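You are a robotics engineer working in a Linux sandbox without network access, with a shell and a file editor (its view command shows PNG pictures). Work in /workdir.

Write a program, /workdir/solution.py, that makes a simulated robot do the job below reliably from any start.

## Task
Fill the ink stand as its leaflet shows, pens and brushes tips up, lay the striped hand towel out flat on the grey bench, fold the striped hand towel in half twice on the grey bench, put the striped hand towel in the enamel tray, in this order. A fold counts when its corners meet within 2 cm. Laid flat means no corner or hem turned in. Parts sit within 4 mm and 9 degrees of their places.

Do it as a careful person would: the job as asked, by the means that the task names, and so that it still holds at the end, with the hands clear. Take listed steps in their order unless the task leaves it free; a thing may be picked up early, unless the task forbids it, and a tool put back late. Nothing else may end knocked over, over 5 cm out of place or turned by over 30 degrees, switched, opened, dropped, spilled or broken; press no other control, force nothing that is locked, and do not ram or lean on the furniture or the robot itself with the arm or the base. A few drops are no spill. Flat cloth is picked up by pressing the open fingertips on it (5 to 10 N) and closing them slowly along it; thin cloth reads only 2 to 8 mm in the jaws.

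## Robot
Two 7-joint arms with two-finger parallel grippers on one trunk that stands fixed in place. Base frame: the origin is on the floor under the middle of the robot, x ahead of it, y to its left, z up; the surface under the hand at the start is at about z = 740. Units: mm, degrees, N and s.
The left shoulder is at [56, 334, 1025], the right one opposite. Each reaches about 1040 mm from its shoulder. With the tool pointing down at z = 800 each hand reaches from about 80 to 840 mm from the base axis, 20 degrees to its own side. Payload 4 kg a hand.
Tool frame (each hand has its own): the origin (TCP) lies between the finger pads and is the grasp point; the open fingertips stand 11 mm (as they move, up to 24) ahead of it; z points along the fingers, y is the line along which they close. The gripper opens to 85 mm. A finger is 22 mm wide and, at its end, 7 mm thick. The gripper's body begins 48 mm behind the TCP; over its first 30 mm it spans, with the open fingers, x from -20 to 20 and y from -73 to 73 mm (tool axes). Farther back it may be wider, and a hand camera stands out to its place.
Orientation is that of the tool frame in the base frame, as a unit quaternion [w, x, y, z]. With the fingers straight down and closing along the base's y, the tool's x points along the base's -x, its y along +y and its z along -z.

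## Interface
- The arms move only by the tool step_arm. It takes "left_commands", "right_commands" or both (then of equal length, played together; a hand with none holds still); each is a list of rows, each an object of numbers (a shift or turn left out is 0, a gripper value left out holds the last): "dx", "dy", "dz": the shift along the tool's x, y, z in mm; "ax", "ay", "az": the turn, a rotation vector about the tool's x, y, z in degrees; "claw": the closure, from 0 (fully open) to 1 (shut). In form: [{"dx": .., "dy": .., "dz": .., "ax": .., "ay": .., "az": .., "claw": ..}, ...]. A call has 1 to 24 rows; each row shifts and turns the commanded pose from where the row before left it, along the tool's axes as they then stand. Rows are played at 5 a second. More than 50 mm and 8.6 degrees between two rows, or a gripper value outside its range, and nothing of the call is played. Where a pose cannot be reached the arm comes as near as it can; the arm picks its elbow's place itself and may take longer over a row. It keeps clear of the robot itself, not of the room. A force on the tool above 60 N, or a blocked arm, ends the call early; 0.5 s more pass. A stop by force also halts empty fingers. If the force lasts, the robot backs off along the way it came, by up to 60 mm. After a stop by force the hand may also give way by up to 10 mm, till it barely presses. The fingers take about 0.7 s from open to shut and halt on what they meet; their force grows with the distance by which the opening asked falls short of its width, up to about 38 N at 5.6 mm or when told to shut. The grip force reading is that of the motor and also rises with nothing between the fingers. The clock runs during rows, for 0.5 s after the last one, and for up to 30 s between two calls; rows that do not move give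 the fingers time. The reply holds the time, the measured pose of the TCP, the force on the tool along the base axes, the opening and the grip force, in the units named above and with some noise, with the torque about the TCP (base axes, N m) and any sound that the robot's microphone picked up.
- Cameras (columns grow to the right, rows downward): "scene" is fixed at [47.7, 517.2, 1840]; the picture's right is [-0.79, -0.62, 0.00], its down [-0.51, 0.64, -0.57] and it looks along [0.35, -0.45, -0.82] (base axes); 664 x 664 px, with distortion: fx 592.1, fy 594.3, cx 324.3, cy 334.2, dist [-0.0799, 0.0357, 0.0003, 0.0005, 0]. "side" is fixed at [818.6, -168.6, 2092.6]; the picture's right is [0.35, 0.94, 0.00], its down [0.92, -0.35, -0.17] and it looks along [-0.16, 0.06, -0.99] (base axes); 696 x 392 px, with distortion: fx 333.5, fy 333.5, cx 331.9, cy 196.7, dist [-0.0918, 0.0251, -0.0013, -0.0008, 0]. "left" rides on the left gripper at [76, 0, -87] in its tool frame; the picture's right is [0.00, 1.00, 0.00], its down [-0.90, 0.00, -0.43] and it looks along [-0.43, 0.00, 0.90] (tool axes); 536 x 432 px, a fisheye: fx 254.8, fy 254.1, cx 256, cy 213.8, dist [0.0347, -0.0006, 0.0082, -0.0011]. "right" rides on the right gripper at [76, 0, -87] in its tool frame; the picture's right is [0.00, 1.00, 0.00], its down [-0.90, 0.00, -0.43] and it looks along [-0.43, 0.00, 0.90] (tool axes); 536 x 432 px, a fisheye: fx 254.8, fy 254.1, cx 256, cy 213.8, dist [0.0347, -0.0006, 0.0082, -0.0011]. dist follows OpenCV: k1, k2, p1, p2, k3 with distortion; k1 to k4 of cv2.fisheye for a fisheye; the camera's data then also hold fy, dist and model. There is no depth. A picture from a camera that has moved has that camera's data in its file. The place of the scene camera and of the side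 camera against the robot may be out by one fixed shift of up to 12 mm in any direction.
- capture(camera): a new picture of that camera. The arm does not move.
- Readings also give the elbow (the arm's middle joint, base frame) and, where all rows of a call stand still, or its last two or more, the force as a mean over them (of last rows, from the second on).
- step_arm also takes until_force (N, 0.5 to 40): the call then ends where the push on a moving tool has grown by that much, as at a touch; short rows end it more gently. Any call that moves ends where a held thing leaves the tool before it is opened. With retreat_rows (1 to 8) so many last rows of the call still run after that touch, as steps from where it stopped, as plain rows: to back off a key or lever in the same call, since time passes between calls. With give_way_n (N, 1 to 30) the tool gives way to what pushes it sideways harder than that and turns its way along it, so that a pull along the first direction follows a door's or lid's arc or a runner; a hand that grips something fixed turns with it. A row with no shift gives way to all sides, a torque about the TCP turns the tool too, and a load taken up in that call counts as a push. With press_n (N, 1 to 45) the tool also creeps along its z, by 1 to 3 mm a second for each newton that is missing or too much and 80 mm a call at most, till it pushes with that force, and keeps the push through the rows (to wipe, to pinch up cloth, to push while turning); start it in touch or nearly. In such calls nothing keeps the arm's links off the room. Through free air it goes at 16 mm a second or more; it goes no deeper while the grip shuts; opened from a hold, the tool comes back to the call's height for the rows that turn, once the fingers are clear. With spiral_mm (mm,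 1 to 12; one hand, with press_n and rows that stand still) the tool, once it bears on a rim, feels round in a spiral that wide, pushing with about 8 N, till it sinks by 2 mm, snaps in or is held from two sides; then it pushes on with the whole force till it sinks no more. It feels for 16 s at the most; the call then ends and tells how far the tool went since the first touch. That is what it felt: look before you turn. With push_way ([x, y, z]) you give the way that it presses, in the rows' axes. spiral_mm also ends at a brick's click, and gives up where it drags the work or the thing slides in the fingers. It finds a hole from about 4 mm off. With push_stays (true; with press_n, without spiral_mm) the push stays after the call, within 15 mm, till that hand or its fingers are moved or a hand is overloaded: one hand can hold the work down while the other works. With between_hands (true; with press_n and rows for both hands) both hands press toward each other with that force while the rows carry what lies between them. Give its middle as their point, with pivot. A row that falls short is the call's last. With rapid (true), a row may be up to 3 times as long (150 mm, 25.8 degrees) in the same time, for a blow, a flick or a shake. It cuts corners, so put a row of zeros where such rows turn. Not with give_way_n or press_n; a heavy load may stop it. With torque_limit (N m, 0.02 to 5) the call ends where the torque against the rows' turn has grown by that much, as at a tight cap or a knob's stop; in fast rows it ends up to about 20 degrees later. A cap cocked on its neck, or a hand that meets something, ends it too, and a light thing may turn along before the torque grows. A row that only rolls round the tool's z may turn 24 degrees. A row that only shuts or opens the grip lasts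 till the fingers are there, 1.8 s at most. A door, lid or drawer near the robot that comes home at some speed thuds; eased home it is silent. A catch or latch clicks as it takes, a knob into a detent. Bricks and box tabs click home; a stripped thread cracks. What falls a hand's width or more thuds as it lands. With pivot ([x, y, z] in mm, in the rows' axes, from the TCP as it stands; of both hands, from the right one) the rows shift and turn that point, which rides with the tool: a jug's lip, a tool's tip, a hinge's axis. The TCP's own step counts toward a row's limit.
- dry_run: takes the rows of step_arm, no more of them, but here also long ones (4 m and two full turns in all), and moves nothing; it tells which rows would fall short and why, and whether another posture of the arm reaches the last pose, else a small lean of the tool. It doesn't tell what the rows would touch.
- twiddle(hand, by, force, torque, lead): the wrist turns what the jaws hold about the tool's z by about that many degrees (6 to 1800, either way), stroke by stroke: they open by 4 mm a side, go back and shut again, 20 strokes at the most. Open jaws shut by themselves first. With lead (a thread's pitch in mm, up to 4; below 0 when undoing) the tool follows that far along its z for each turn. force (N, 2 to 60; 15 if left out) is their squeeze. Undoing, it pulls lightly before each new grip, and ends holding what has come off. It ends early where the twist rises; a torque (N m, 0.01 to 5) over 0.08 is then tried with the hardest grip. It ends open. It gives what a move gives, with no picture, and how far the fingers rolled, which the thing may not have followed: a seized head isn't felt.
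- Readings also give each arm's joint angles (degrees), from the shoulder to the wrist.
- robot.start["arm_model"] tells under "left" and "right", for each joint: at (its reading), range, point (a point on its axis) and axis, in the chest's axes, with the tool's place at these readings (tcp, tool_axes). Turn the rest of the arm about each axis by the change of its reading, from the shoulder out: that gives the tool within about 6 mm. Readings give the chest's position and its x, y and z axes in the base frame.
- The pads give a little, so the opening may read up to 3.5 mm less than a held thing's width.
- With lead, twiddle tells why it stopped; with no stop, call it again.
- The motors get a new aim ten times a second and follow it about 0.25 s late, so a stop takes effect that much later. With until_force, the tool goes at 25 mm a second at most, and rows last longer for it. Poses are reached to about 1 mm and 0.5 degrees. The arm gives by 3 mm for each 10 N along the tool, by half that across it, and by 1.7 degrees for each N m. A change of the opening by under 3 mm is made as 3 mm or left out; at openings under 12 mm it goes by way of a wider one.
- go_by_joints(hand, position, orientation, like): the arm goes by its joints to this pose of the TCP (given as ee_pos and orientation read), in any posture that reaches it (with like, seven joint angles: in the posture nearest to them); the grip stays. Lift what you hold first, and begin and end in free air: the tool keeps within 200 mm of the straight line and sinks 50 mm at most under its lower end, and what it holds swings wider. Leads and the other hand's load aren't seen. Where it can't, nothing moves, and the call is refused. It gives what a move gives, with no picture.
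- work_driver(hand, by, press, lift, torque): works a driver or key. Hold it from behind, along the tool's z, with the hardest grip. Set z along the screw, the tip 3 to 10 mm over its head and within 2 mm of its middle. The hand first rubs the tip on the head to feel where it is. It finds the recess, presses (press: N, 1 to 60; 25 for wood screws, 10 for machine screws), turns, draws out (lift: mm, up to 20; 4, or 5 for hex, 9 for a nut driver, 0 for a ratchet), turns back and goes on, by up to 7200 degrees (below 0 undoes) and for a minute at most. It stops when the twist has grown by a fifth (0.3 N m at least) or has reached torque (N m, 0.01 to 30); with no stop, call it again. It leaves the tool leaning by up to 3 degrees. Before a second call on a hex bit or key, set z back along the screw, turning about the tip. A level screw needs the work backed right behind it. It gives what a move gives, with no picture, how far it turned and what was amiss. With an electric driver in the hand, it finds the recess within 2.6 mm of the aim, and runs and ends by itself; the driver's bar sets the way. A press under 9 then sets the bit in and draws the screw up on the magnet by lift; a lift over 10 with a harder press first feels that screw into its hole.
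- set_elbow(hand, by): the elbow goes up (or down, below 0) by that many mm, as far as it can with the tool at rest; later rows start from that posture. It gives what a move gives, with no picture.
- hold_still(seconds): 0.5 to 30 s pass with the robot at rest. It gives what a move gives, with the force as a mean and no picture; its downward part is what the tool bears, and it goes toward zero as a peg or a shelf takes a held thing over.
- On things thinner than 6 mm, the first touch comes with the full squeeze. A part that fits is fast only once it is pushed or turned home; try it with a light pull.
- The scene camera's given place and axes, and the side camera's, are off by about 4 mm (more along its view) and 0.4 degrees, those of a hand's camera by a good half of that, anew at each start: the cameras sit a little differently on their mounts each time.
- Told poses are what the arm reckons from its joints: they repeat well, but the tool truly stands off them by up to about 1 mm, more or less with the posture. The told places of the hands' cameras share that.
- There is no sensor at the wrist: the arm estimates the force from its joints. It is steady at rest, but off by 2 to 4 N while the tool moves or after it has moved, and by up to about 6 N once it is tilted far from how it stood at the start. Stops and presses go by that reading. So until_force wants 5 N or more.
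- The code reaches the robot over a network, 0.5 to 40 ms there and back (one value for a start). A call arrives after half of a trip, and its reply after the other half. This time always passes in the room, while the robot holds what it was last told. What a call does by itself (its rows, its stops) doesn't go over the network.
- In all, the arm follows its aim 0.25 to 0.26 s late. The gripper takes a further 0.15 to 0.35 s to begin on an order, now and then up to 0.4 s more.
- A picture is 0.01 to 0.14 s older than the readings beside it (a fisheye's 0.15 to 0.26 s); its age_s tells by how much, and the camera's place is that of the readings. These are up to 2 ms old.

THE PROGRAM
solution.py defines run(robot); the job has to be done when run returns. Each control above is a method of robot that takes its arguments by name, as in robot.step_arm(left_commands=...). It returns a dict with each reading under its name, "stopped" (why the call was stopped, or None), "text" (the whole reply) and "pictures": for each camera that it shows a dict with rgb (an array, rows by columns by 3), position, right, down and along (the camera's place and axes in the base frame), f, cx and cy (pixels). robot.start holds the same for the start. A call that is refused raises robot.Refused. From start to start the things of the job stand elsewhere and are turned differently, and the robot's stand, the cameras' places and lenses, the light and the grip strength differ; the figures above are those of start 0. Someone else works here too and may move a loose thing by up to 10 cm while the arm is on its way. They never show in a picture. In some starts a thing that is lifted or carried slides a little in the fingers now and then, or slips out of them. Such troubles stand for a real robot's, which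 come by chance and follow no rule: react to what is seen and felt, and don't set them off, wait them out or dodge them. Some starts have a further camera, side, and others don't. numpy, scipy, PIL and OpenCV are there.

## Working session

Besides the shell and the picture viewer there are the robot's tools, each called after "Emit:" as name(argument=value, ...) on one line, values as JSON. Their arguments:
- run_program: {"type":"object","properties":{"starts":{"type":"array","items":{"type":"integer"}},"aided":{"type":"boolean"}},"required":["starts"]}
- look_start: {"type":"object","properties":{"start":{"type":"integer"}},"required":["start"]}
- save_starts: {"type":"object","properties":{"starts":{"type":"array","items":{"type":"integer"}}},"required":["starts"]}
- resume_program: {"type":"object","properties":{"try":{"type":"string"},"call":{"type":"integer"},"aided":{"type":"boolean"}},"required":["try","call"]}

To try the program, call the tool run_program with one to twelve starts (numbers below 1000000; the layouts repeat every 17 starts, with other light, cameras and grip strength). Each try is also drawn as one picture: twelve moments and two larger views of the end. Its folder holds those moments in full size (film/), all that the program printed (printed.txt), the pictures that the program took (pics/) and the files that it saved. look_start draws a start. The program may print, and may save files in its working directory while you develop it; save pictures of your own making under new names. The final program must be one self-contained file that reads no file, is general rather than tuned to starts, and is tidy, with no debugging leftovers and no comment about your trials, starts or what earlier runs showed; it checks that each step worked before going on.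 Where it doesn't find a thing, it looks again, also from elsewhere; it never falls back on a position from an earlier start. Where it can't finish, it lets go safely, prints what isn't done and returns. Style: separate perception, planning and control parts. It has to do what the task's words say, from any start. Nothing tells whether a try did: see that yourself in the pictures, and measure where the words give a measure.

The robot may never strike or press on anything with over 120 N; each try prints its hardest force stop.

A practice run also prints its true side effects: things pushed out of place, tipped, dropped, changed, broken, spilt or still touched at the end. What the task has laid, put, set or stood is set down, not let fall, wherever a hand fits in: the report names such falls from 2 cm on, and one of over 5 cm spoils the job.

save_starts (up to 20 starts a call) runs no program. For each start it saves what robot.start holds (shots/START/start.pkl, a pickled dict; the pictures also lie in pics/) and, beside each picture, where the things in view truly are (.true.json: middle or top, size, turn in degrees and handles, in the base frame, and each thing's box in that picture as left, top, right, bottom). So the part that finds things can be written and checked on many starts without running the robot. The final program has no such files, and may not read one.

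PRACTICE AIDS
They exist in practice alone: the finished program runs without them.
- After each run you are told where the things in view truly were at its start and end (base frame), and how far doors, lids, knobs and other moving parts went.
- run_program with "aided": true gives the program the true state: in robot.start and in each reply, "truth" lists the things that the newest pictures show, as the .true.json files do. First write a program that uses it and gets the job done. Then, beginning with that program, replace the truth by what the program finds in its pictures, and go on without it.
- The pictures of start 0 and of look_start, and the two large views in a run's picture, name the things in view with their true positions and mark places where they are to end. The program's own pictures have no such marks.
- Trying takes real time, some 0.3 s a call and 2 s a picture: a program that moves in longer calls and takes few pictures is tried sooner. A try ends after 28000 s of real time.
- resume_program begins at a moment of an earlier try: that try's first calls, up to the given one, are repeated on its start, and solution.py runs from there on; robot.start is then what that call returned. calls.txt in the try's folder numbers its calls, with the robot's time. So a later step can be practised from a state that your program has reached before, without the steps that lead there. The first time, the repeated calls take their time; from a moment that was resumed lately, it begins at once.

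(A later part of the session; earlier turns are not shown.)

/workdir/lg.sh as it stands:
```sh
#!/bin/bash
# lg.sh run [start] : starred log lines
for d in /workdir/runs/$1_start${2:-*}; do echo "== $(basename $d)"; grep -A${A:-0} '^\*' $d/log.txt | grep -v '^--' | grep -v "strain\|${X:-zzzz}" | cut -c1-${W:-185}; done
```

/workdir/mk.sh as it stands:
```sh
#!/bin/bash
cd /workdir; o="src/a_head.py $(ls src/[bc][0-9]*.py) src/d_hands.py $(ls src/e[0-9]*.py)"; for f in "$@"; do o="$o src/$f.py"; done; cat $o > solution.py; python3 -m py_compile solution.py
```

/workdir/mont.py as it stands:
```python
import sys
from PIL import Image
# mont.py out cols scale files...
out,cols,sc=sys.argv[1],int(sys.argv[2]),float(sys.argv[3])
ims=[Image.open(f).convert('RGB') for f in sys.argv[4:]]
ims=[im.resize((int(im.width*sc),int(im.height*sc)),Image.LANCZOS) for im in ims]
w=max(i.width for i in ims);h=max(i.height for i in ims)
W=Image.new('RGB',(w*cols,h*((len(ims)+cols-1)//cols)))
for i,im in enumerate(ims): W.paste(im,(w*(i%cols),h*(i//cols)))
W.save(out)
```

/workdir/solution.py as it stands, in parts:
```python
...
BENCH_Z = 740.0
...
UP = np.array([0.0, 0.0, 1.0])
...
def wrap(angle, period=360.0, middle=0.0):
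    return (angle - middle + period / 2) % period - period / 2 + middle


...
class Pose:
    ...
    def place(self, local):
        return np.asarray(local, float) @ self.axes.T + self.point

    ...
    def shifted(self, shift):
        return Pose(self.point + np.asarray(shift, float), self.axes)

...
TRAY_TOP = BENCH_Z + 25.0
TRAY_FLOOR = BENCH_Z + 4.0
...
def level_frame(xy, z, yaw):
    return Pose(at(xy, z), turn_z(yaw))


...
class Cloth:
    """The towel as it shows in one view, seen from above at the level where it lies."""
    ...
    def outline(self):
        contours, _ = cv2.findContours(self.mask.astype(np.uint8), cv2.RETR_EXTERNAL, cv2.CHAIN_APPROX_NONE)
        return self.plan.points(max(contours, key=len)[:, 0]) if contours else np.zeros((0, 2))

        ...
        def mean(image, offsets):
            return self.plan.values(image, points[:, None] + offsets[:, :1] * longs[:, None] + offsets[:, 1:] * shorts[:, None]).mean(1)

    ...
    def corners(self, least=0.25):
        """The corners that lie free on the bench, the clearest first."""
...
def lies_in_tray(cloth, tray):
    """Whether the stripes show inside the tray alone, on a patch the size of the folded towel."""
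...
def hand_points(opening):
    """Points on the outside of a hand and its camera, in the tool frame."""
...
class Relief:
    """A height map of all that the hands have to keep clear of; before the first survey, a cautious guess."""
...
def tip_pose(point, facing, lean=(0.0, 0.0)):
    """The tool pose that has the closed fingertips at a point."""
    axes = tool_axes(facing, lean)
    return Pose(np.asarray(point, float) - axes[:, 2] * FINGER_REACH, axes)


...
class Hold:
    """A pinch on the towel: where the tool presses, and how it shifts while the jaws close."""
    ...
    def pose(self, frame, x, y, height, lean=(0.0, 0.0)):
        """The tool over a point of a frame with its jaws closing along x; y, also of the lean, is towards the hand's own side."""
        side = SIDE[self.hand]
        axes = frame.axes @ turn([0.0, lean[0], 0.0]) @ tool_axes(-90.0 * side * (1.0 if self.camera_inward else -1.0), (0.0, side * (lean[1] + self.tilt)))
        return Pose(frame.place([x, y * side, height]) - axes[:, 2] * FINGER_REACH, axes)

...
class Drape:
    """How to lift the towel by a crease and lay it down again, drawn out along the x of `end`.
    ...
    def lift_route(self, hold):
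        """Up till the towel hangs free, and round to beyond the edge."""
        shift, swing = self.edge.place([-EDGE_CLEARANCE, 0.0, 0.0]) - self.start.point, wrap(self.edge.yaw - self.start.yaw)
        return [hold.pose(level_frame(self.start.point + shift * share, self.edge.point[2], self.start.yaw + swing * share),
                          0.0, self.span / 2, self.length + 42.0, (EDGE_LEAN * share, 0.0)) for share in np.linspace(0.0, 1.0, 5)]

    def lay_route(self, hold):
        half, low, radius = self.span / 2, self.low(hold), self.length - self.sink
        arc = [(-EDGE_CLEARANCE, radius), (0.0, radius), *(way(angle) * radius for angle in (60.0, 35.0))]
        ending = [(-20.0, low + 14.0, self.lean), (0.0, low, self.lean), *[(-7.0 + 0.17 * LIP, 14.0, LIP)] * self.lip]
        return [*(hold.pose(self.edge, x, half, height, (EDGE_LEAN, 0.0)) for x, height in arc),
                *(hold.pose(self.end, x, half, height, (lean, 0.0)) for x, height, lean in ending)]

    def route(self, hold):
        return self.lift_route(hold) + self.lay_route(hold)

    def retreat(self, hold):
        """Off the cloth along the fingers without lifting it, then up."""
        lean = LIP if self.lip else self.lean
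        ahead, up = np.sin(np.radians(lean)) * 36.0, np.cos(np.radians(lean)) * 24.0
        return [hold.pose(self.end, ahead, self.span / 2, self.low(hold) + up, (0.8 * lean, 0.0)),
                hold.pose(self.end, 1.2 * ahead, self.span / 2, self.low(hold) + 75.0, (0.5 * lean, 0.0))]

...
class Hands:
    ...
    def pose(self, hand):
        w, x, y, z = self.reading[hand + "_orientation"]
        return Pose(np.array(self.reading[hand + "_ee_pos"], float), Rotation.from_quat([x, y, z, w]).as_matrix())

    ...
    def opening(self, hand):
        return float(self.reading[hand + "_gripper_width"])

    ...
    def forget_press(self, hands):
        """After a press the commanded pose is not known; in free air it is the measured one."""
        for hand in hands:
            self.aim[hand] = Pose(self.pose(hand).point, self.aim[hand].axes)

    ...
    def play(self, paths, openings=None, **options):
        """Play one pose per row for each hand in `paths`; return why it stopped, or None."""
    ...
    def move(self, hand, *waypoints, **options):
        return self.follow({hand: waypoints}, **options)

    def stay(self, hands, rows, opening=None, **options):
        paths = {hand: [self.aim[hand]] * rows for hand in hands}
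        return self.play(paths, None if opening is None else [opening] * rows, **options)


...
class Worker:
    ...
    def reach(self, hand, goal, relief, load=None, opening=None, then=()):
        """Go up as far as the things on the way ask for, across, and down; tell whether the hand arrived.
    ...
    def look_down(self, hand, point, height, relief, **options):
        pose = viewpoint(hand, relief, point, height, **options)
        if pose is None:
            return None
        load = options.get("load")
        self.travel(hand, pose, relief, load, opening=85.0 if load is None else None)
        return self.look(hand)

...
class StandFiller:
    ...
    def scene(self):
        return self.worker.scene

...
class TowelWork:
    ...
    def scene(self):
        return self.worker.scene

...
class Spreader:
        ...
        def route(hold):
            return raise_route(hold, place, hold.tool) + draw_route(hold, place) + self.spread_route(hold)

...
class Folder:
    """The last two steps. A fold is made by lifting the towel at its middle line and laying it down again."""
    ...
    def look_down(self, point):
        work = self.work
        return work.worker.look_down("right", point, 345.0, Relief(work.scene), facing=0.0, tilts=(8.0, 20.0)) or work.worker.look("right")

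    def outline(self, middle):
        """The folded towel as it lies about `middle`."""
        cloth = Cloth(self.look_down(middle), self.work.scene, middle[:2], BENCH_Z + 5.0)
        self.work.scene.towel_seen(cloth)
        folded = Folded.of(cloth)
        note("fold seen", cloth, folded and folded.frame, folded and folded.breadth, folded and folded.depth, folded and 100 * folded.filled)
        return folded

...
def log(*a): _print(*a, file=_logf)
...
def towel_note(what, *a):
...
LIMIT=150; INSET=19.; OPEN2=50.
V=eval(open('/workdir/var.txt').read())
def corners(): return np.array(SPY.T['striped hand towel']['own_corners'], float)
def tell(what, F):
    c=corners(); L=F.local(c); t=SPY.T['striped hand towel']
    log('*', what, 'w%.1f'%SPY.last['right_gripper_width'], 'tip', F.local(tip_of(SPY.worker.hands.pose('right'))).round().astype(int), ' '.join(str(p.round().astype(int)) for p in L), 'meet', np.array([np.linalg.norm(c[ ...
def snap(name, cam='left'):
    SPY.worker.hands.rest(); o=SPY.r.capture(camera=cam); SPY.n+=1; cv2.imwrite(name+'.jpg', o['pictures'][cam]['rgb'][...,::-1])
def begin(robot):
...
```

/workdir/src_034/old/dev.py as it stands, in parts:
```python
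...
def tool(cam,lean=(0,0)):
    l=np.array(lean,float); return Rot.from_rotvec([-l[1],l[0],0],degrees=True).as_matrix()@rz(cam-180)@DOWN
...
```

```bash
cd /workdir; cat runs/041_start32/log.txt | cut -c1-200; cd runs/041_start32; python ../../mont.py /workdir/v/m.png 3 1 a1.jpg a2.jpg a3.jpg a4.jpg i0*.jpg
```

```text
* {}
* start w85.1 tip [ 21 -37 225] [27 56  1] [22 51  2] [20 56  4] [37 59  5] meet [11  5  7 17  7 17] top 14 0.27
  #1 t254 R 1 [319.5 -33.1 987.8] w85.1 g0 F [-1.1 -0.9  0.9]  
  #3 cap right look_down<look_down wall 4
* #3 t256 fold seen area 0.26 [380.  -27.4] -1.0 179.4 136.8 95.7 meet [11  5  7 17  7 17] x [27 22 20 37] | open 0.27 top 14 z [1 2 4 5]
* apart 17.004014175889644 clear 19.5034028169938 2.066481040158237
* strain right 13.32 -5.06 [-18.86  42.68  -6.08 129.51 -69.95  53.35  79.13]
  #4 t264 go_by_joints right [-18.9  42.7  -6.1 129.5 -69.9  53.4  79.1] [-19.6  43.   -7.1 129.5 -69.9  52.7  78.9] None
  #5 t265 R 1 [ 381.9 -156.4  819.6] w36.4 g0 F [ 0.8 -4.6  1.9]  
  #6 t270 L 15 [382.9 -61.  813.4] w80.4 g0 F [-2.5  2.6 -0.1]  
  #7 t272 L 2 [382.3 -61.  765.8] w80.4 g0 F [ 0.1  2.3 -0.2] {'until_force': 10.0} 
  #8 t274 L 5 [382.7 -65.7 759.4] w81.2 g3 F [-1.8  3.8  6.8] {'press_n': 9.0} 
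  #9 t276 L 6 [382.2 -65.9 766. ] w55.7 g4 F [-1.   2.5 12.8] {'press_n': 9.0, 'push_stays': 1.0} 
* arched w36.4 tip [  86 -137   66] [28 47  1] [23 41  2] [21 46  4] [38 51  5] meet [11  5  7 17  7 18] top 21 0.24
* left w 55.7
  #10 t279 R 2 [ 382.2 -138.5  776.8] w36.4 g0 F [-1.  -4.3  3. ] {'until_force': 8.0} 
  #13 t282 R 6 [ 382.9 -106.   776.7] w36.4 g0 F [-0.9 -2.3  1.8]  
* under w36.4 tip [ 87 -86  23] [29 48  1] [25 42  2] [22 47  4] [39 51  5] meet [11  6  7 17  7 16] top 34 0.23
  #16 t285 R 4 [ 382.9 -112.5  772. ] w10.4 g2 F [-1.5 -3.6  2.2]  
* caged w10.4 tip [ 87 -93  18] [29 48  1] [25 42  2] [22 47  4] [39 51  5] meet [11  6  7 17  7 16] top 28 0.23
  #17 t287 L 5 [382.3 -63.9 759.8] w80.4 g1 F [1.3 1.8 2.4] {'press_n': 7.0} 
* unarched w10.4 tip [ 87 -93  18] [28 53  1] [22 48  2] [20 53  4] [38 56  6] meet [11  5  7 18  8 18] top 28 0.25
  #18 t289 R 3 [ 382.9 -115.4  767.7] w2.8 g29 F [-2.2 -3.8  1.1]  
* held w2.8 tip [ 87 -96  14] [28 53  1] [22 48  2] [20 53  4] [38 55  5] meet [10  5  7 18  8 17] top 37 0.24
  #21 t292 L 2 [382.7 -34.9 828.9] w80.1 g0 F [-1.6  2.9  0. ]  
  #22 t295 L 14 [ 381.6  490.  1080.4] w80.1 g0 F [0.3 3.4 1.9]  
  #23 t299 R 15 [383.4 -39.2 966. ] w2.8 g30 F [-1.4 -4.1  1.3]  
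* up w2.8 tip [ 88 -27 206] [ 35 -24  26] [ 24 -37  57] [ 13 -31  60] [ 32 -10  68] meet [44 12 35 29 41 30] top 234 0.09
  #26 t304 R 16 [ 331.3 -346.2  984.8] w2.8 g30 F [-1.2 -0.9 -1. ]  
* over w2.8 tip [-165    1  220] [-170  -52   41] [-155  -62   73] [-160  -75   76] [-185  -54   83] meet [44 13 36 33 42 32] top 253 0.1
  #27 t309 R 21 [ 562.9 -342.2  779.2] w2.8 g30 F [-1.1  1.6  1.8]  
* laid w2.8 tip [64  1 17] [-111  -57    1] [-79 -69   1] [-77 -80   1] [-72 -58  23] meet [44 11 35 31 41 25] top 45 0.25
  #28 t310 R 2 [ 563.1 -342.3  779.3] w22.1 g0 F [-1.1  1.5  1.5]  
  #29 t312 R 6 [ 582.9 -341.5  858.4] w21.6 g0 F [-1.3 -0.8  0.7]  
* free w21.6 tip [91  1 92] [-111  -57    1] [-79 -69   1] [-76 -81   2] [-73 -58  23] meet [43 12 35 31 43 25] top 38 0.27
  #30 t316 R 14 [ 419.9 -343.3  989.2] w85.1 g0 F [ 0.6  0.  -0.3]  
  #32 cap right look_down<look_down wall 234
* #32 t317 fold seen area 0.53 in tray True meet [43 12 35 31 43 25] x [ 77 110 113 115] | open 0.27 top 38 z [ 5  5  6 27]
```

View /workdir/v/m.png

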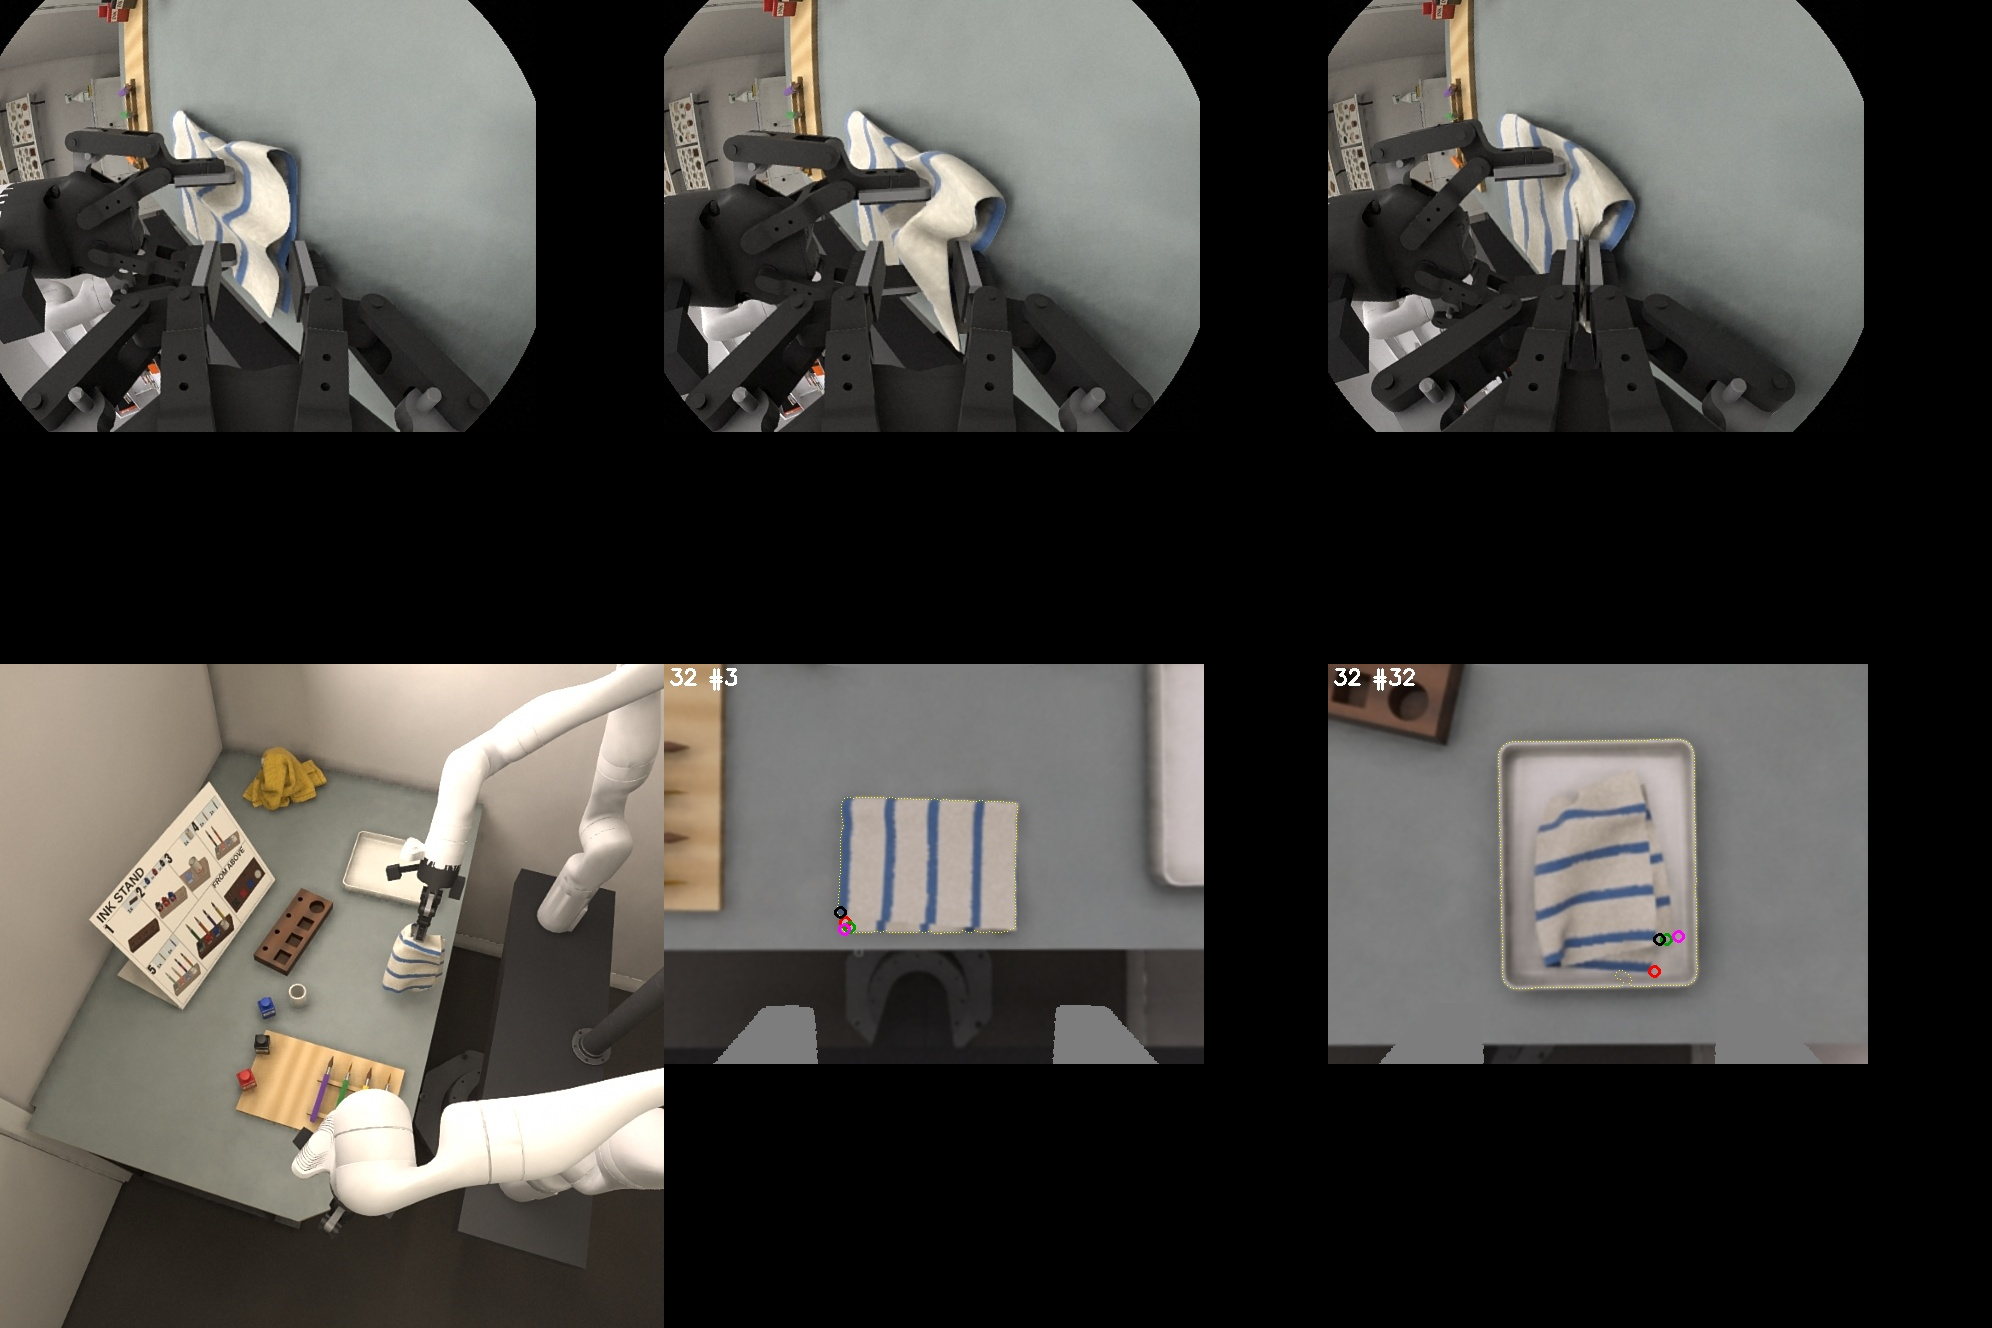

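View /workdir/runs/041_start32/film.png

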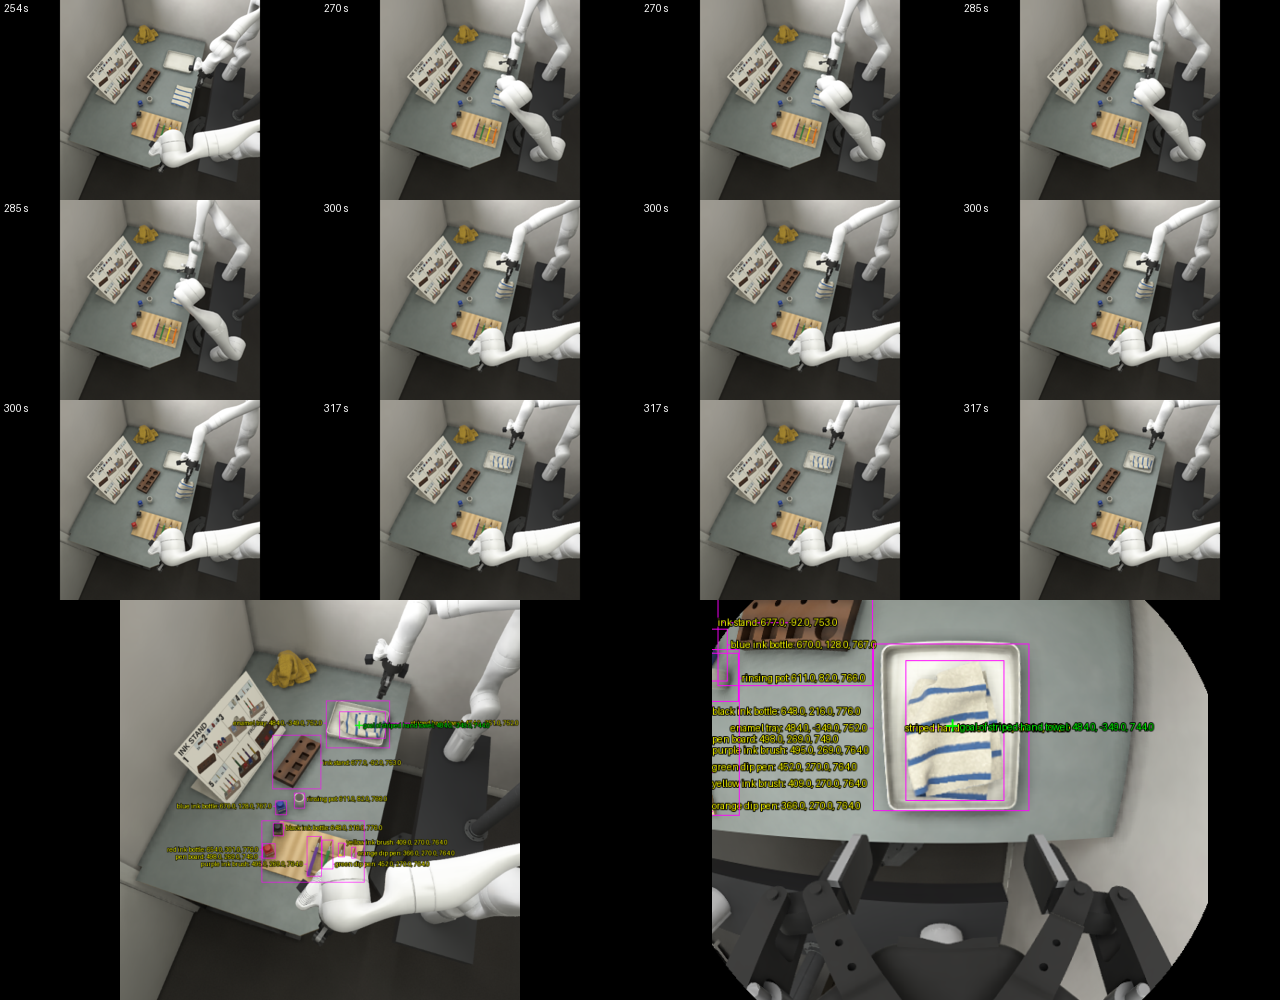

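```bash
cd /workdir && cat > src/x4.py <<'E'
def experiment(robot):
    W,work=begin(robot); H=W.hands; scene=W.scene; front=scene.front; F=Folder(work); R=lambda:Relief(scene)
    G=level_frame((front,0),BENCH_Z,0.); tell('start',G); c=corners()
    P=F.outline(c.mean(0)+[60,-89,0]); tray=scene.tray
    for n,v0 in enumerate(V):
        v={**dict(inset=45,tilt=25.,op=80.,to=[55.],lean=55.,depth=20.,rop=36.,mid=64.,press=9.),**v0}; log('*',v0)
        E=level_frame(P.frame.place([P.depth/2-v['mid'],-P.breadth/2,0]),BENCH_Z,P.frame.yaw)
        S=level_frame(E.point,BENCH_Z,E.yaw-90.)
        L=Hold('left',None,v['op'],np.zeros(2),True,None,v['tilt']); L.tool=L.pose(E,0.,v['inset'],10.+0.19*v['tilt'])
        Rh=Hold('right',None,v['rop'],np.zeros(2)); th=np.radians(v['lean'])
        def lower(x,z,op): return Rh.pose(S,x,0.,z+7*np.sin(th),(v['lean'],0.)).shifted(S.axes@[-np.cos(th),0,np.sin(th)]*op/2)
        under=lower(-v['depth'],1.5,v['rop'])
        log('* apart',np.linalg.norm(L.tool.place(hand_points(v['to'][-1]))[:,None]-under.place(hand_points(v['rop'])),axis=-1).min())
        if n==0:
            W.reach('right',lower(30,12,85).shifted([-60,0,0]),R(),opening=85.)
            W.reach('left',L.tool.shifted(UP*40),R(),opening=v['op'])
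        else: H.move('left',L.tool.shifted(UP*15),opening=v['op'])
        pw=(L.tool.axes.T@-UP).tolist()
        H.move('left',L.tool.shifted(-UP*8),until_force=10.); H.stay(['left'],5,press_n=v['press'],push_way=pw); last=v['op']
        for to in v['to']:
            k=int((last-to)/6)+1; H.play({'left':[H.aim['left']]*k},np.linspace(last,to,k+1)[1:],press_n=v['press'],push_way=pw); last=to; tell('arched %.1f'%H.opening('left'),G); snap('a%d_%d'%(n,100-to),'right')
        if v.get('free'):
            H.stay(['left'],1,opening=to+8); H.move('left',H.aim['left'].shifted(UP*50)); H.forget_press(['left']); tell('free',G); snap('a%d_free'%n,'right'); break
        H.play({'left':[H.aim['left']]*7},np.linspace(last,v['op'],8)[1:],press_n=7.,push_way=pw); H.move('left',H.aim['left'].shifted(UP*25)); H.forget_press(['left']); tell('unarched',G)
E
echo "[dict(inset=15,tilt=35.,to=[52.,38.]),dict(inset=15,tilt=35.,op=62.,mid=51.,to=[40.,26.]),dict(inset=12,tilt=10.,mid=68.,to=[50.,36.,14.],free=1)]" > var.txt; ./mk.sh z_log y5 x4; python -c "import ast;ast.parse(open('solution.py').read())"
```

```text
(no output)
```

Emit:
resume_program(try="039_start32", call=117, aided=true)

```text
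start 32: the program ran to its end; ended at 317 s after 46 calls; force stops 0; side effects: none; picture: runs/042_start32/film.png
truly, at the start (base frame, mm): ink stand middle [677.0, -92.0, 753.0], turned -103.0 degrees; black ink bottle middle [648.0, 216.0, 776.0], turned -166.0 degrees; red ink bottle middle [654.0, 301.0, 776.0], turned 132.0 degrees; blue ink bottle middle [670.0, 128.0, 767.0], turned 129.0 degrees; rinsing pot middle [595.0, 82.0, 766.0], turned 118.0 degrees; green dip pen middle [452.0, 270.0, 764.0], turned -1.0 degrees; orange dip pen middle [366.0, 270.0, 764.0], turned -1.0 degrees; purple ink brush middle [495.0, 269.0, 764.0], turned -1.0 degrees; yellow ink brush middle [409.0, 270.0, 764.0], turned -1.0 degrees; striped hand towel middle [549.0, -81.0, 761.0], its own corners [[499.0, -171.0, 743.0], [492.0, -28.0, 741.0], [521.0, -72.0, 787.0], [620.0, -167.0, 778.0]], 26% lying open; grey bench top [686.0, -66.0, 740.0], turned -90.0 degrees; towel tray top [484.0, -349.0, 744.0], turned -89.0 degrees; pen board middle [498.0, 269.0, 749.0], turned -91.0 degrees; enamel tray middle [484.0, -349.0, 752.0], turned -89.0 degrees
truly, at the end (base frame, mm): ink stand middle [677.0, -92.0, 753.0], turned -103.0 degrees; black ink bottle middle [648.0, 216.0, 776.0], turned -166.0 degrees; red ink bottle middle [654.0, 301.0, 776.0], turned 132.0 degrees; blue ink bottle middle [670.0, 128.0, 767.0], turned 129.0 degrees; rinsing pot middle [611.0, 82.0, 766.0], turned 115.0 degrees; green dip pen middle [452.0, 270.0, 764.0], turned -1.0 degrees; orange dip pen middle [366.0, 270.0, 764.0], turned -1.0 degrees; purple ink brush middle [495.0, 269.0, 764.0], turned -1.0 degrees; yellow ink brush middle [409.0, 270.0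, 764.0], turned -1.0 degrees; striped hand towel middle [384.0, -40.0, 746.0], its own corners [[329.0, 46.0, 741.0], [324.0, 40.0, 742.0], [322.0, 44.0, 744.0], [338.0, 48.0, 746.0]], 23% lying open; grey bench top [686.0, -66.0, 740.0], turned -90.0 degrees; towel tray top [484.0, -349.0, 744.0], turned -89.0 degrees; enamel tray middle [484.0, -349.0, 752.0], turned -89.0 degrees; pen board middle [498.0, 269.0, 749.0], turned -91.0 degrees
```

```bash
cd /workdir; ./lg.sh 042; cd runs/042_start32; python ../../mont.py /workdir/v/m.png 4 0.9 a*.jpg
```

```text
== 042_start32
* start w85.1 tip [ 21 -37 225] [27 56  1] [22 51  2] [20 56  4] [37 59  5] meet [11  5  7 17  7 17] top 14 0.27
* #3 t256 fold seen area 0.26 [380.  -27.4] -1.0 179.3 136.8 95.6 meet [11  5  7 17  7 17] x [27 22 20 37] | open 0.27 top 14 z [1 2 4 5]
* {'inset': 15, 'tilt': 35.0, 'to': [52.0, 38.0]}
* apart 8.079140594548273
* arched 50.4 w85.1 tip [  28 -124   53] [25 47  1] [20 41  2] [18 46  4] [35 50  5] meet [11  5  7 17  7 17] top 22 0.24
* arched 37.5 w85.1 tip [  28 -123   53] [28 44  1] [23 38  2] [20 43  4] [38 47  5] meet [11  6  7 18  8 17] top 27 0.23
* unarched w85.1 tip [  28 -124   53] [31 54  1] [25 49  2] [23 54  4] [41 57  5] meet [11  5  7 18  8 18] top 15 0.27
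* {'inset': 15, 'tilt': 35.0, 'op': 62.0, 'mid': 51.0, 'to': [40.0, 26.0]}
* apart 2.075130937992153
* arched 38.9 w85.1 tip [  28 -123   53] [31 47  1] [26 41  2] [24 46  4] [41 50  5] meet [11  5  7 17  7 17] top 25 0.25
* arched 25.2 w85.1 tip [  28 -123   53] [31 43  1] [26 37  2] [24 42  4] [41 47  5] meet [11  5  7 17  7 18] top 26 0.22
* unarched w85.1 tip [  28 -124   53] [31 52  1] [26 47  2] [23 51  4] [41 55  5] meet [11  5  7 18  8 17] top 12 0.27
* {'inset': 12, 'tilt': 10.0, 'mid': 68.0, 'to': [50.0, 36.0, 14.0], 'free': 1}
* apart 1.8748077028577907
* arched 49.6 w85.1 tip [  28 -123   53] [31 46  1] [26 40  2] [23 44  4] [41 49  5] meet [11  5  7 18  8 17] top 31 0.22
* arched 35.3 w85.1 tip [  28 -124   53] [32 45  1] [27 39  2] [24 43  4] [42 49  5] meet [11  5  7 19  8 18] top 33 0.21
* arched 12.3 w85.1 tip [  28 -123   53] [33 39  1] [29 33  2] [26 37  4] [43 44  5] meet [11  5  7 18  7 18] top 35 0.19
* free w85.1 tip [  28 -123   53] [33 46  1] [28 40  2] [26 44  4] [42 48  6] meet [10  4  7 16  7 16] top 33 0.23
```

View /workdir/v/m.png

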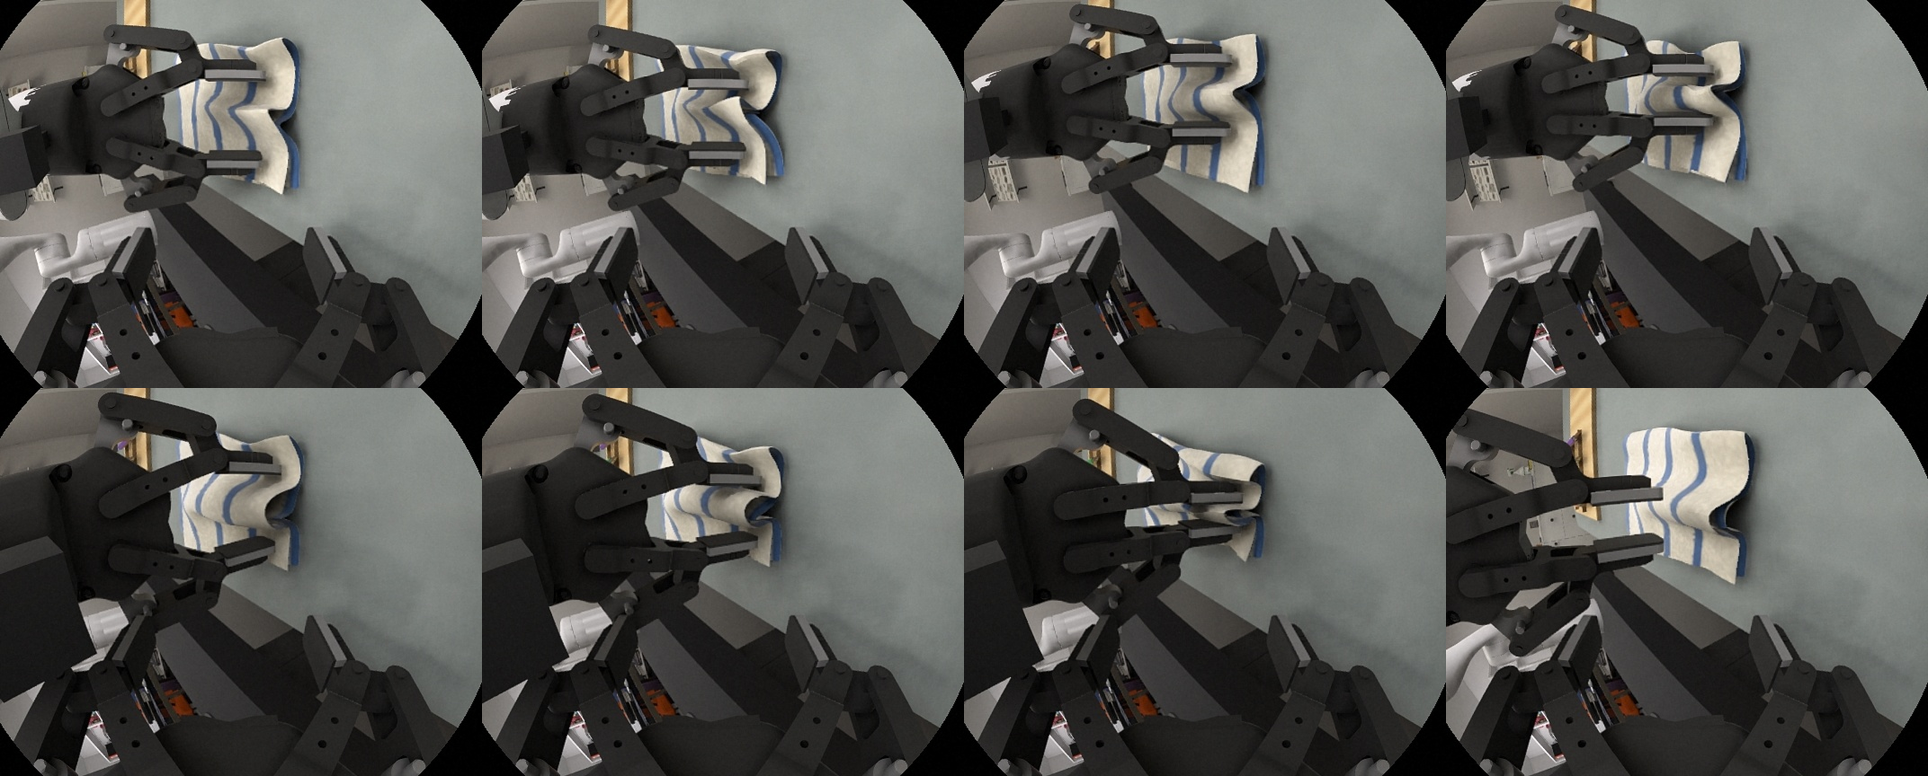

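```bash
cd /workdir/runs/042_start32; python -c "
import cv2,numpy as np,glob
ims=[cv2.resize(cv2.imread(f)[20:220,170:370],None,fx=3,fy=3,interpolation=cv2.INTER_CUBIC) for f in ('a2_50.jpg','a2_86.jpg','a2_free.jpg')]
cv2.imwrite('/workdir/v/m.png',np.hstack([np.rot90(i,-1) for i in ims]))"
```

```text
(no output)
```

View /workdir/v/m.png

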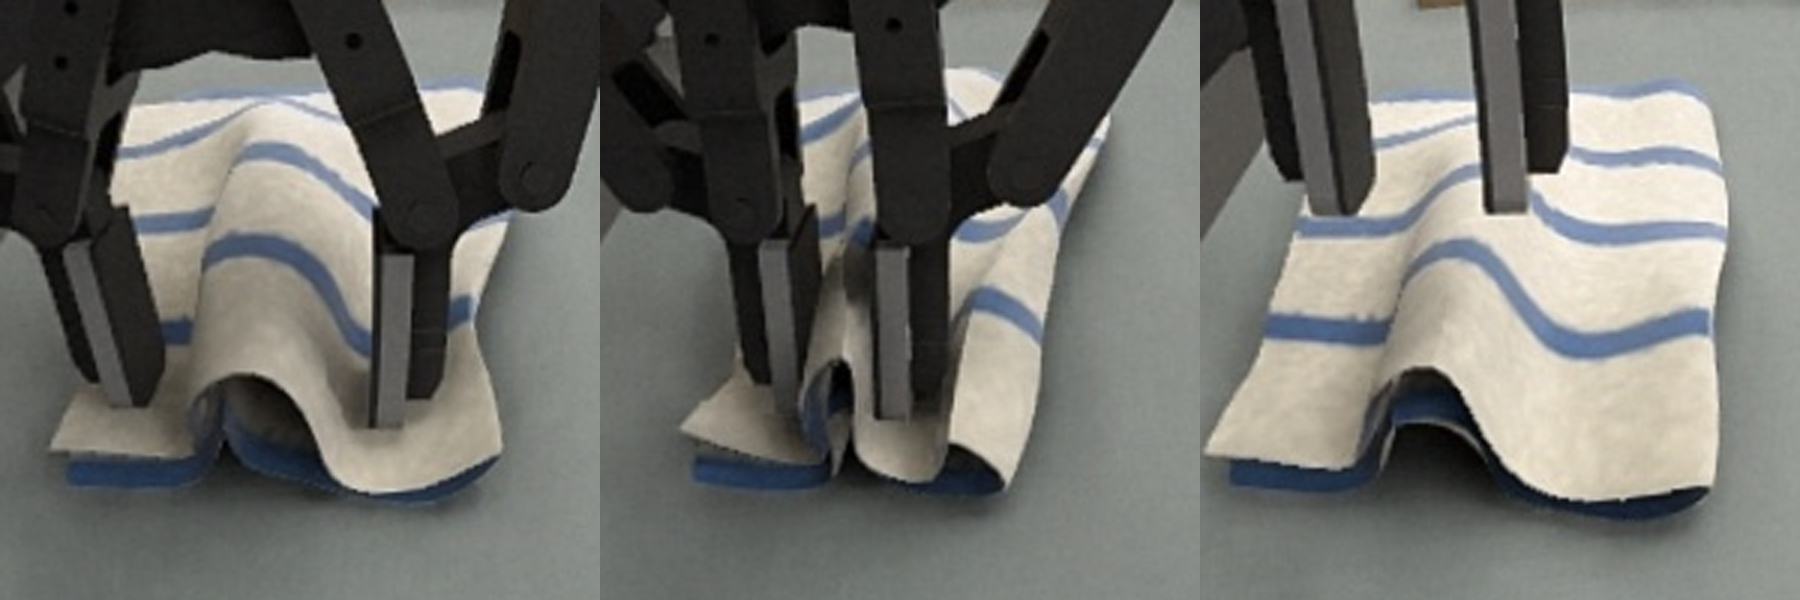

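```bash
cd /workdir
cat > src/x3.py <<'E'
def experiment(robot):
    v0=V[0]; open('/workdir/var.txt','w').write(repr(V[1:] or V))
    W,work=begin(robot); H=W.hands; scene=W.scene; log('*',v0); front=scene.front; F=Folder(work); R=lambda:Relief(scene)
    G=level_frame((front,0),BENCH_Z,0.); tell('start',G); c=corners()
    P=F.outline(c.mean(0)+[60,-89,0]); tray=scene.tray
    v={**dict(inset=12,tilt=0.,op=80.,to=12.,lean=55.,depth=20.,rop=40.,grip=0.,laylean=40.,mid=68.,sink=25.,low=0),**v0}
    E=level_frame(P.frame.place([P.depth/2-v['mid'],-P.breadth/2,0]),BENCH_Z,P.frame.yaw)
    S=level_frame(E.point,BENCH_Z,E.yaw-90.)
    pin=tip_pose(E.place([0,v['inset'],10.]),E.yaw+90.)
    Rh=Hold('right',None,v['rop'],np.zeros(2)); th=np.radians(v['lean'])
    def lower(x,z,op): return Rh.pose(S,x,0.,z+7*np.sin(th),(v['lean'],0.)).shifted(S.axes@[-np.cos(th),0,np.sin(th)]*op/2)
    above,start,under=lower(35,35,v['rop']),lower(14,1.5,v['rop']),lower(-v['depth'],1.5,v['rop'])
    T=level_frame(tray.point,TRAY_FLOOR,wrap(tray.yaw,180.))
    plan=Drape(level_frame(S.place([-v['depth'],0,0]),BENCH_Z,S.yaw),level_frame(T.place([88.-v['depth']-4,0,0]),TRAY_FLOOR,T.yaw),0.,177.-v['depth'],v['laylean'],level_frame(T.place([-120,0,0]),TRAY_TOP,T.yaw),v['sink'])
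    W.reach('right',pin.shifted(UP*40),R(),opening=v['op'],then=[pin])
    H.move('right',pin.shifted(-UP*8),until_force=10.); H.stay(['right'],5,press_n=9.)
    H.play({'right':[H.aim['right']]*10},np.linspace(v['op'],v['to'],11)[1:],press_n=9.); tell('arched',G)
    H.stay(['right'],1,opening=v['to']+10); H.move('right',H.aim['right'].shifted(UP*60)); H.forget_press(['right']); tell('free',G)
    W.reach('right',above,R(),opening=v['rop'],then=[start,under,*plan.route(Rh)[1:]])
    H.move('right',start,until_force=8.); snap('a1','right')
    H.move('right',under,step=6.); tell('under',G); snap('a2','right')
    ops=[32.,24.,16.,v['grip'],v['grip']]
    H.play({'right':[lower(-v['depth'],1.5+z,max(o,5.)) for z,o in zip((1,2,3,4,4),ops)]},ops); tell('held',G); snap('a3','right')
    work.holds={'right':Rh}
    if not v['low']:
        H.move('right',Rh.pose(plan.start,-20,0,70,(45,0)),Rh.pose(plan.start,-70,0,205,(32,0)),step=15.); tell('up',G); snap('a4','scene')
        H.move('right',*plan.lift_route(Rh)[-1:],step=20.); tell('over',T)
        H.move('right',*plan.lay_route(Rh),step=20.); tell('laid',T)
    H.stay(['right'],2,opening=plan.OPENING); H.move('right',*plan.retreat(Rh),step=15.); work.holds={}; tell('free',T)
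    cloth=Cloth(F.look_down(tray.point),scene,tray.point[:2],TRAY_FLOOR+8.,tray=True); towel_note('fold seen',cloth,'in tray',lies_in_tray(cloth,tray))
E
echo "[dict()]" > var.txt; ./mk.sh z_log y5 x3; python -c "import ast;ast.parse(open('solution.py').read())"
```

```text
(no output)
```

Emit:
resume_program(try="039_start32", call=117, aided=true)

```text
start 32: the program ran to its end; ended at 308 s after 32 calls; force stops 0; side effects: none; picture: runs/043_start32/film.png
truly, at the start (base frame, mm): ink stand middle [677.0, -92.0, 753.0], turned -103.0 degrees; black ink bottle middle [648.0, 216.0, 776.0], turned -166.0 degrees; red ink bottle middle [654.0, 301.0, 776.0], turned 132.0 degrees; blue ink bottle middle [670.0, 128.0, 767.0], turned 129.0 degrees; rinsing pot middle [595.0, 82.0, 766.0], turned 118.0 degrees; green dip pen middle [452.0, 270.0, 764.0], turned -1.0 degrees; orange dip pen middle [366.0, 270.0, 764.0], turned -1.0 degrees; purple ink brush middle [495.0, 269.0, 764.0], turned -1.0 degrees; yellow ink brush middle [409.0, 270.0, 764.0], turned -1.0 degrees; striped hand towel middle [549.0, -81.0, 761.0], its own corners [[499.0, -171.0, 743.0], [492.0, -28.0, 741.0], [521.0, -72.0, 787.0], [620.0, -167.0, 778.0]], 26% lying open; grey bench top [686.0, -66.0, 740.0], turned -90.0 degrees; towel tray top [484.0, -349.0, 744.0], turned -89.0 degrees; pen board middle [498.0, 269.0, 749.0], turned -91.0 degrees; enamel tray middle [484.0, -349.0, 752.0], turned -89.0 degrees
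truly, at the end (base frame, mm): ink stand middle [677.0, -92.0, 753.0], turned -103.0 degrees; black ink bottle middle [648.0, 216.0, 776.0], turned -166.0 degrees; red ink bottle middle [654.0, 301.0, 776.0], turned 132.0 degrees; blue ink bottle middle [670.0, 128.0, 767.0], turned 129.0 degrees; rinsing pot middle [611.0, 82.0, 766.0], turned 115.0 degrees; green dip pen middle [452.0, 270.0, 764.0], turned -1.0 degrees; orange dip pen middle [366.0, 270.0, 764.0], turned -1.0 degrees; purple ink brush middle [495.0, 269.0, 764.0], turned -1.0 degrees; yellow ink brush middle [409.0, 270.0, 764.0], turned -1.0 degrees; striped hand towel middle [438.0, -330.0, 760.0], its own corners [[318.0, -292.0, 774.0], [324.0, -296.0, 766.0], [376.0, -358.0, 745.0], [381.0, -355.0, 748.0]], 22% lying open; grey bench top [686.0, -66.0, 740.0], turned -90.0 degrees; towel tray top [484.0, -349.0, 744.0], turned -89.0 degrees; enamel tray middle [484.0, -349.0, 752.0], turned -89.0 degrees; pen board middle [498.0, 269.0, 749.0], turned -91.0 degrees
```

```bash
cd /workdir; ./lg.sh 043; cd runs/043_start32; python -c "
import cv2
cv2.imwrite('a4.jpg',cv2.imread('a4.jpg')[150:450,280:560])"; python ../../mont.py /workdir/v/m.png 3 1 a1.jpg a2.jpg a3.jpg a4.jpg i0*.jpg
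```

```text
== 043_start32
* {}
* start w85.1 tip [ 21 -37 225] [27 56  1] [22 51  2] [20 56  4] [37 59  5] meet [11  5  7 17  7 17] top 14 0.27
* #3 t256 fold seen area 0.26 [380.1 -27.4] -1.0 179.3 137.0 95.4 meet [11  5  7 17  7 17] x [27 22 20 37] | open 0.27 top 14 z [1 2 4 5]
* arched w10.9 tip [  84 -104    4] [28 46  1] [23 40  2] [20 44  4] [38 50  5] meet [11  5  7 19  8 18] top 32 0.2
* free w21.6 tip [  85 -105   61] [28 50  1] [23 44  2] [20 49  4] [38 54  5] meet [11  6  7 18  8 18] top 30 0.25
* under w39.5 tip [ 84 -85  25] [29 60  1] [24 55  2] [21 60  4] [39 64  5] meet [11  6  7 18  8 17] top 32 0.25
* held w2.0 tip [ 83 -96  14] [29 60  1] [24 55  2] [21 60  4] [39 63  5] meet [11  6  7 18  8 17] top 24 0.26
* up w2.0 tip [ 84 -27 206] [79  7  1] [74  2  1] [ 65 -37  31] [ 73 -22  38] meet [47 50  7 18 55 44] top 219 0.1
* over w2.0 tip [-166   -1  220] [-182   87   -3] [-178   74   -3] [-140  -19   46] [-148  -17   54] meet [123 111  13  11 123 111] top 236 0.12
* laid w2.0 tip [62 -1 16] [-164   54   28] [-158   50   21] [-108  -12    1] [-102   -8    4] meet [90 82 10  7 91 82] top 48 0.21
* free w22.1 tip [90 -2 91] [-164   55   30] [-158   51   22] [-108  -12    1] [-102   -9    4] meet [92 83 10  6 92 83] top 47 0.22
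* #32 t308 fold seen area 0.56 in tray False meet [92 83 10  6 92 83] x [22 28 80 85] | open 0.22 top 47 z [34 26  5  8]
```

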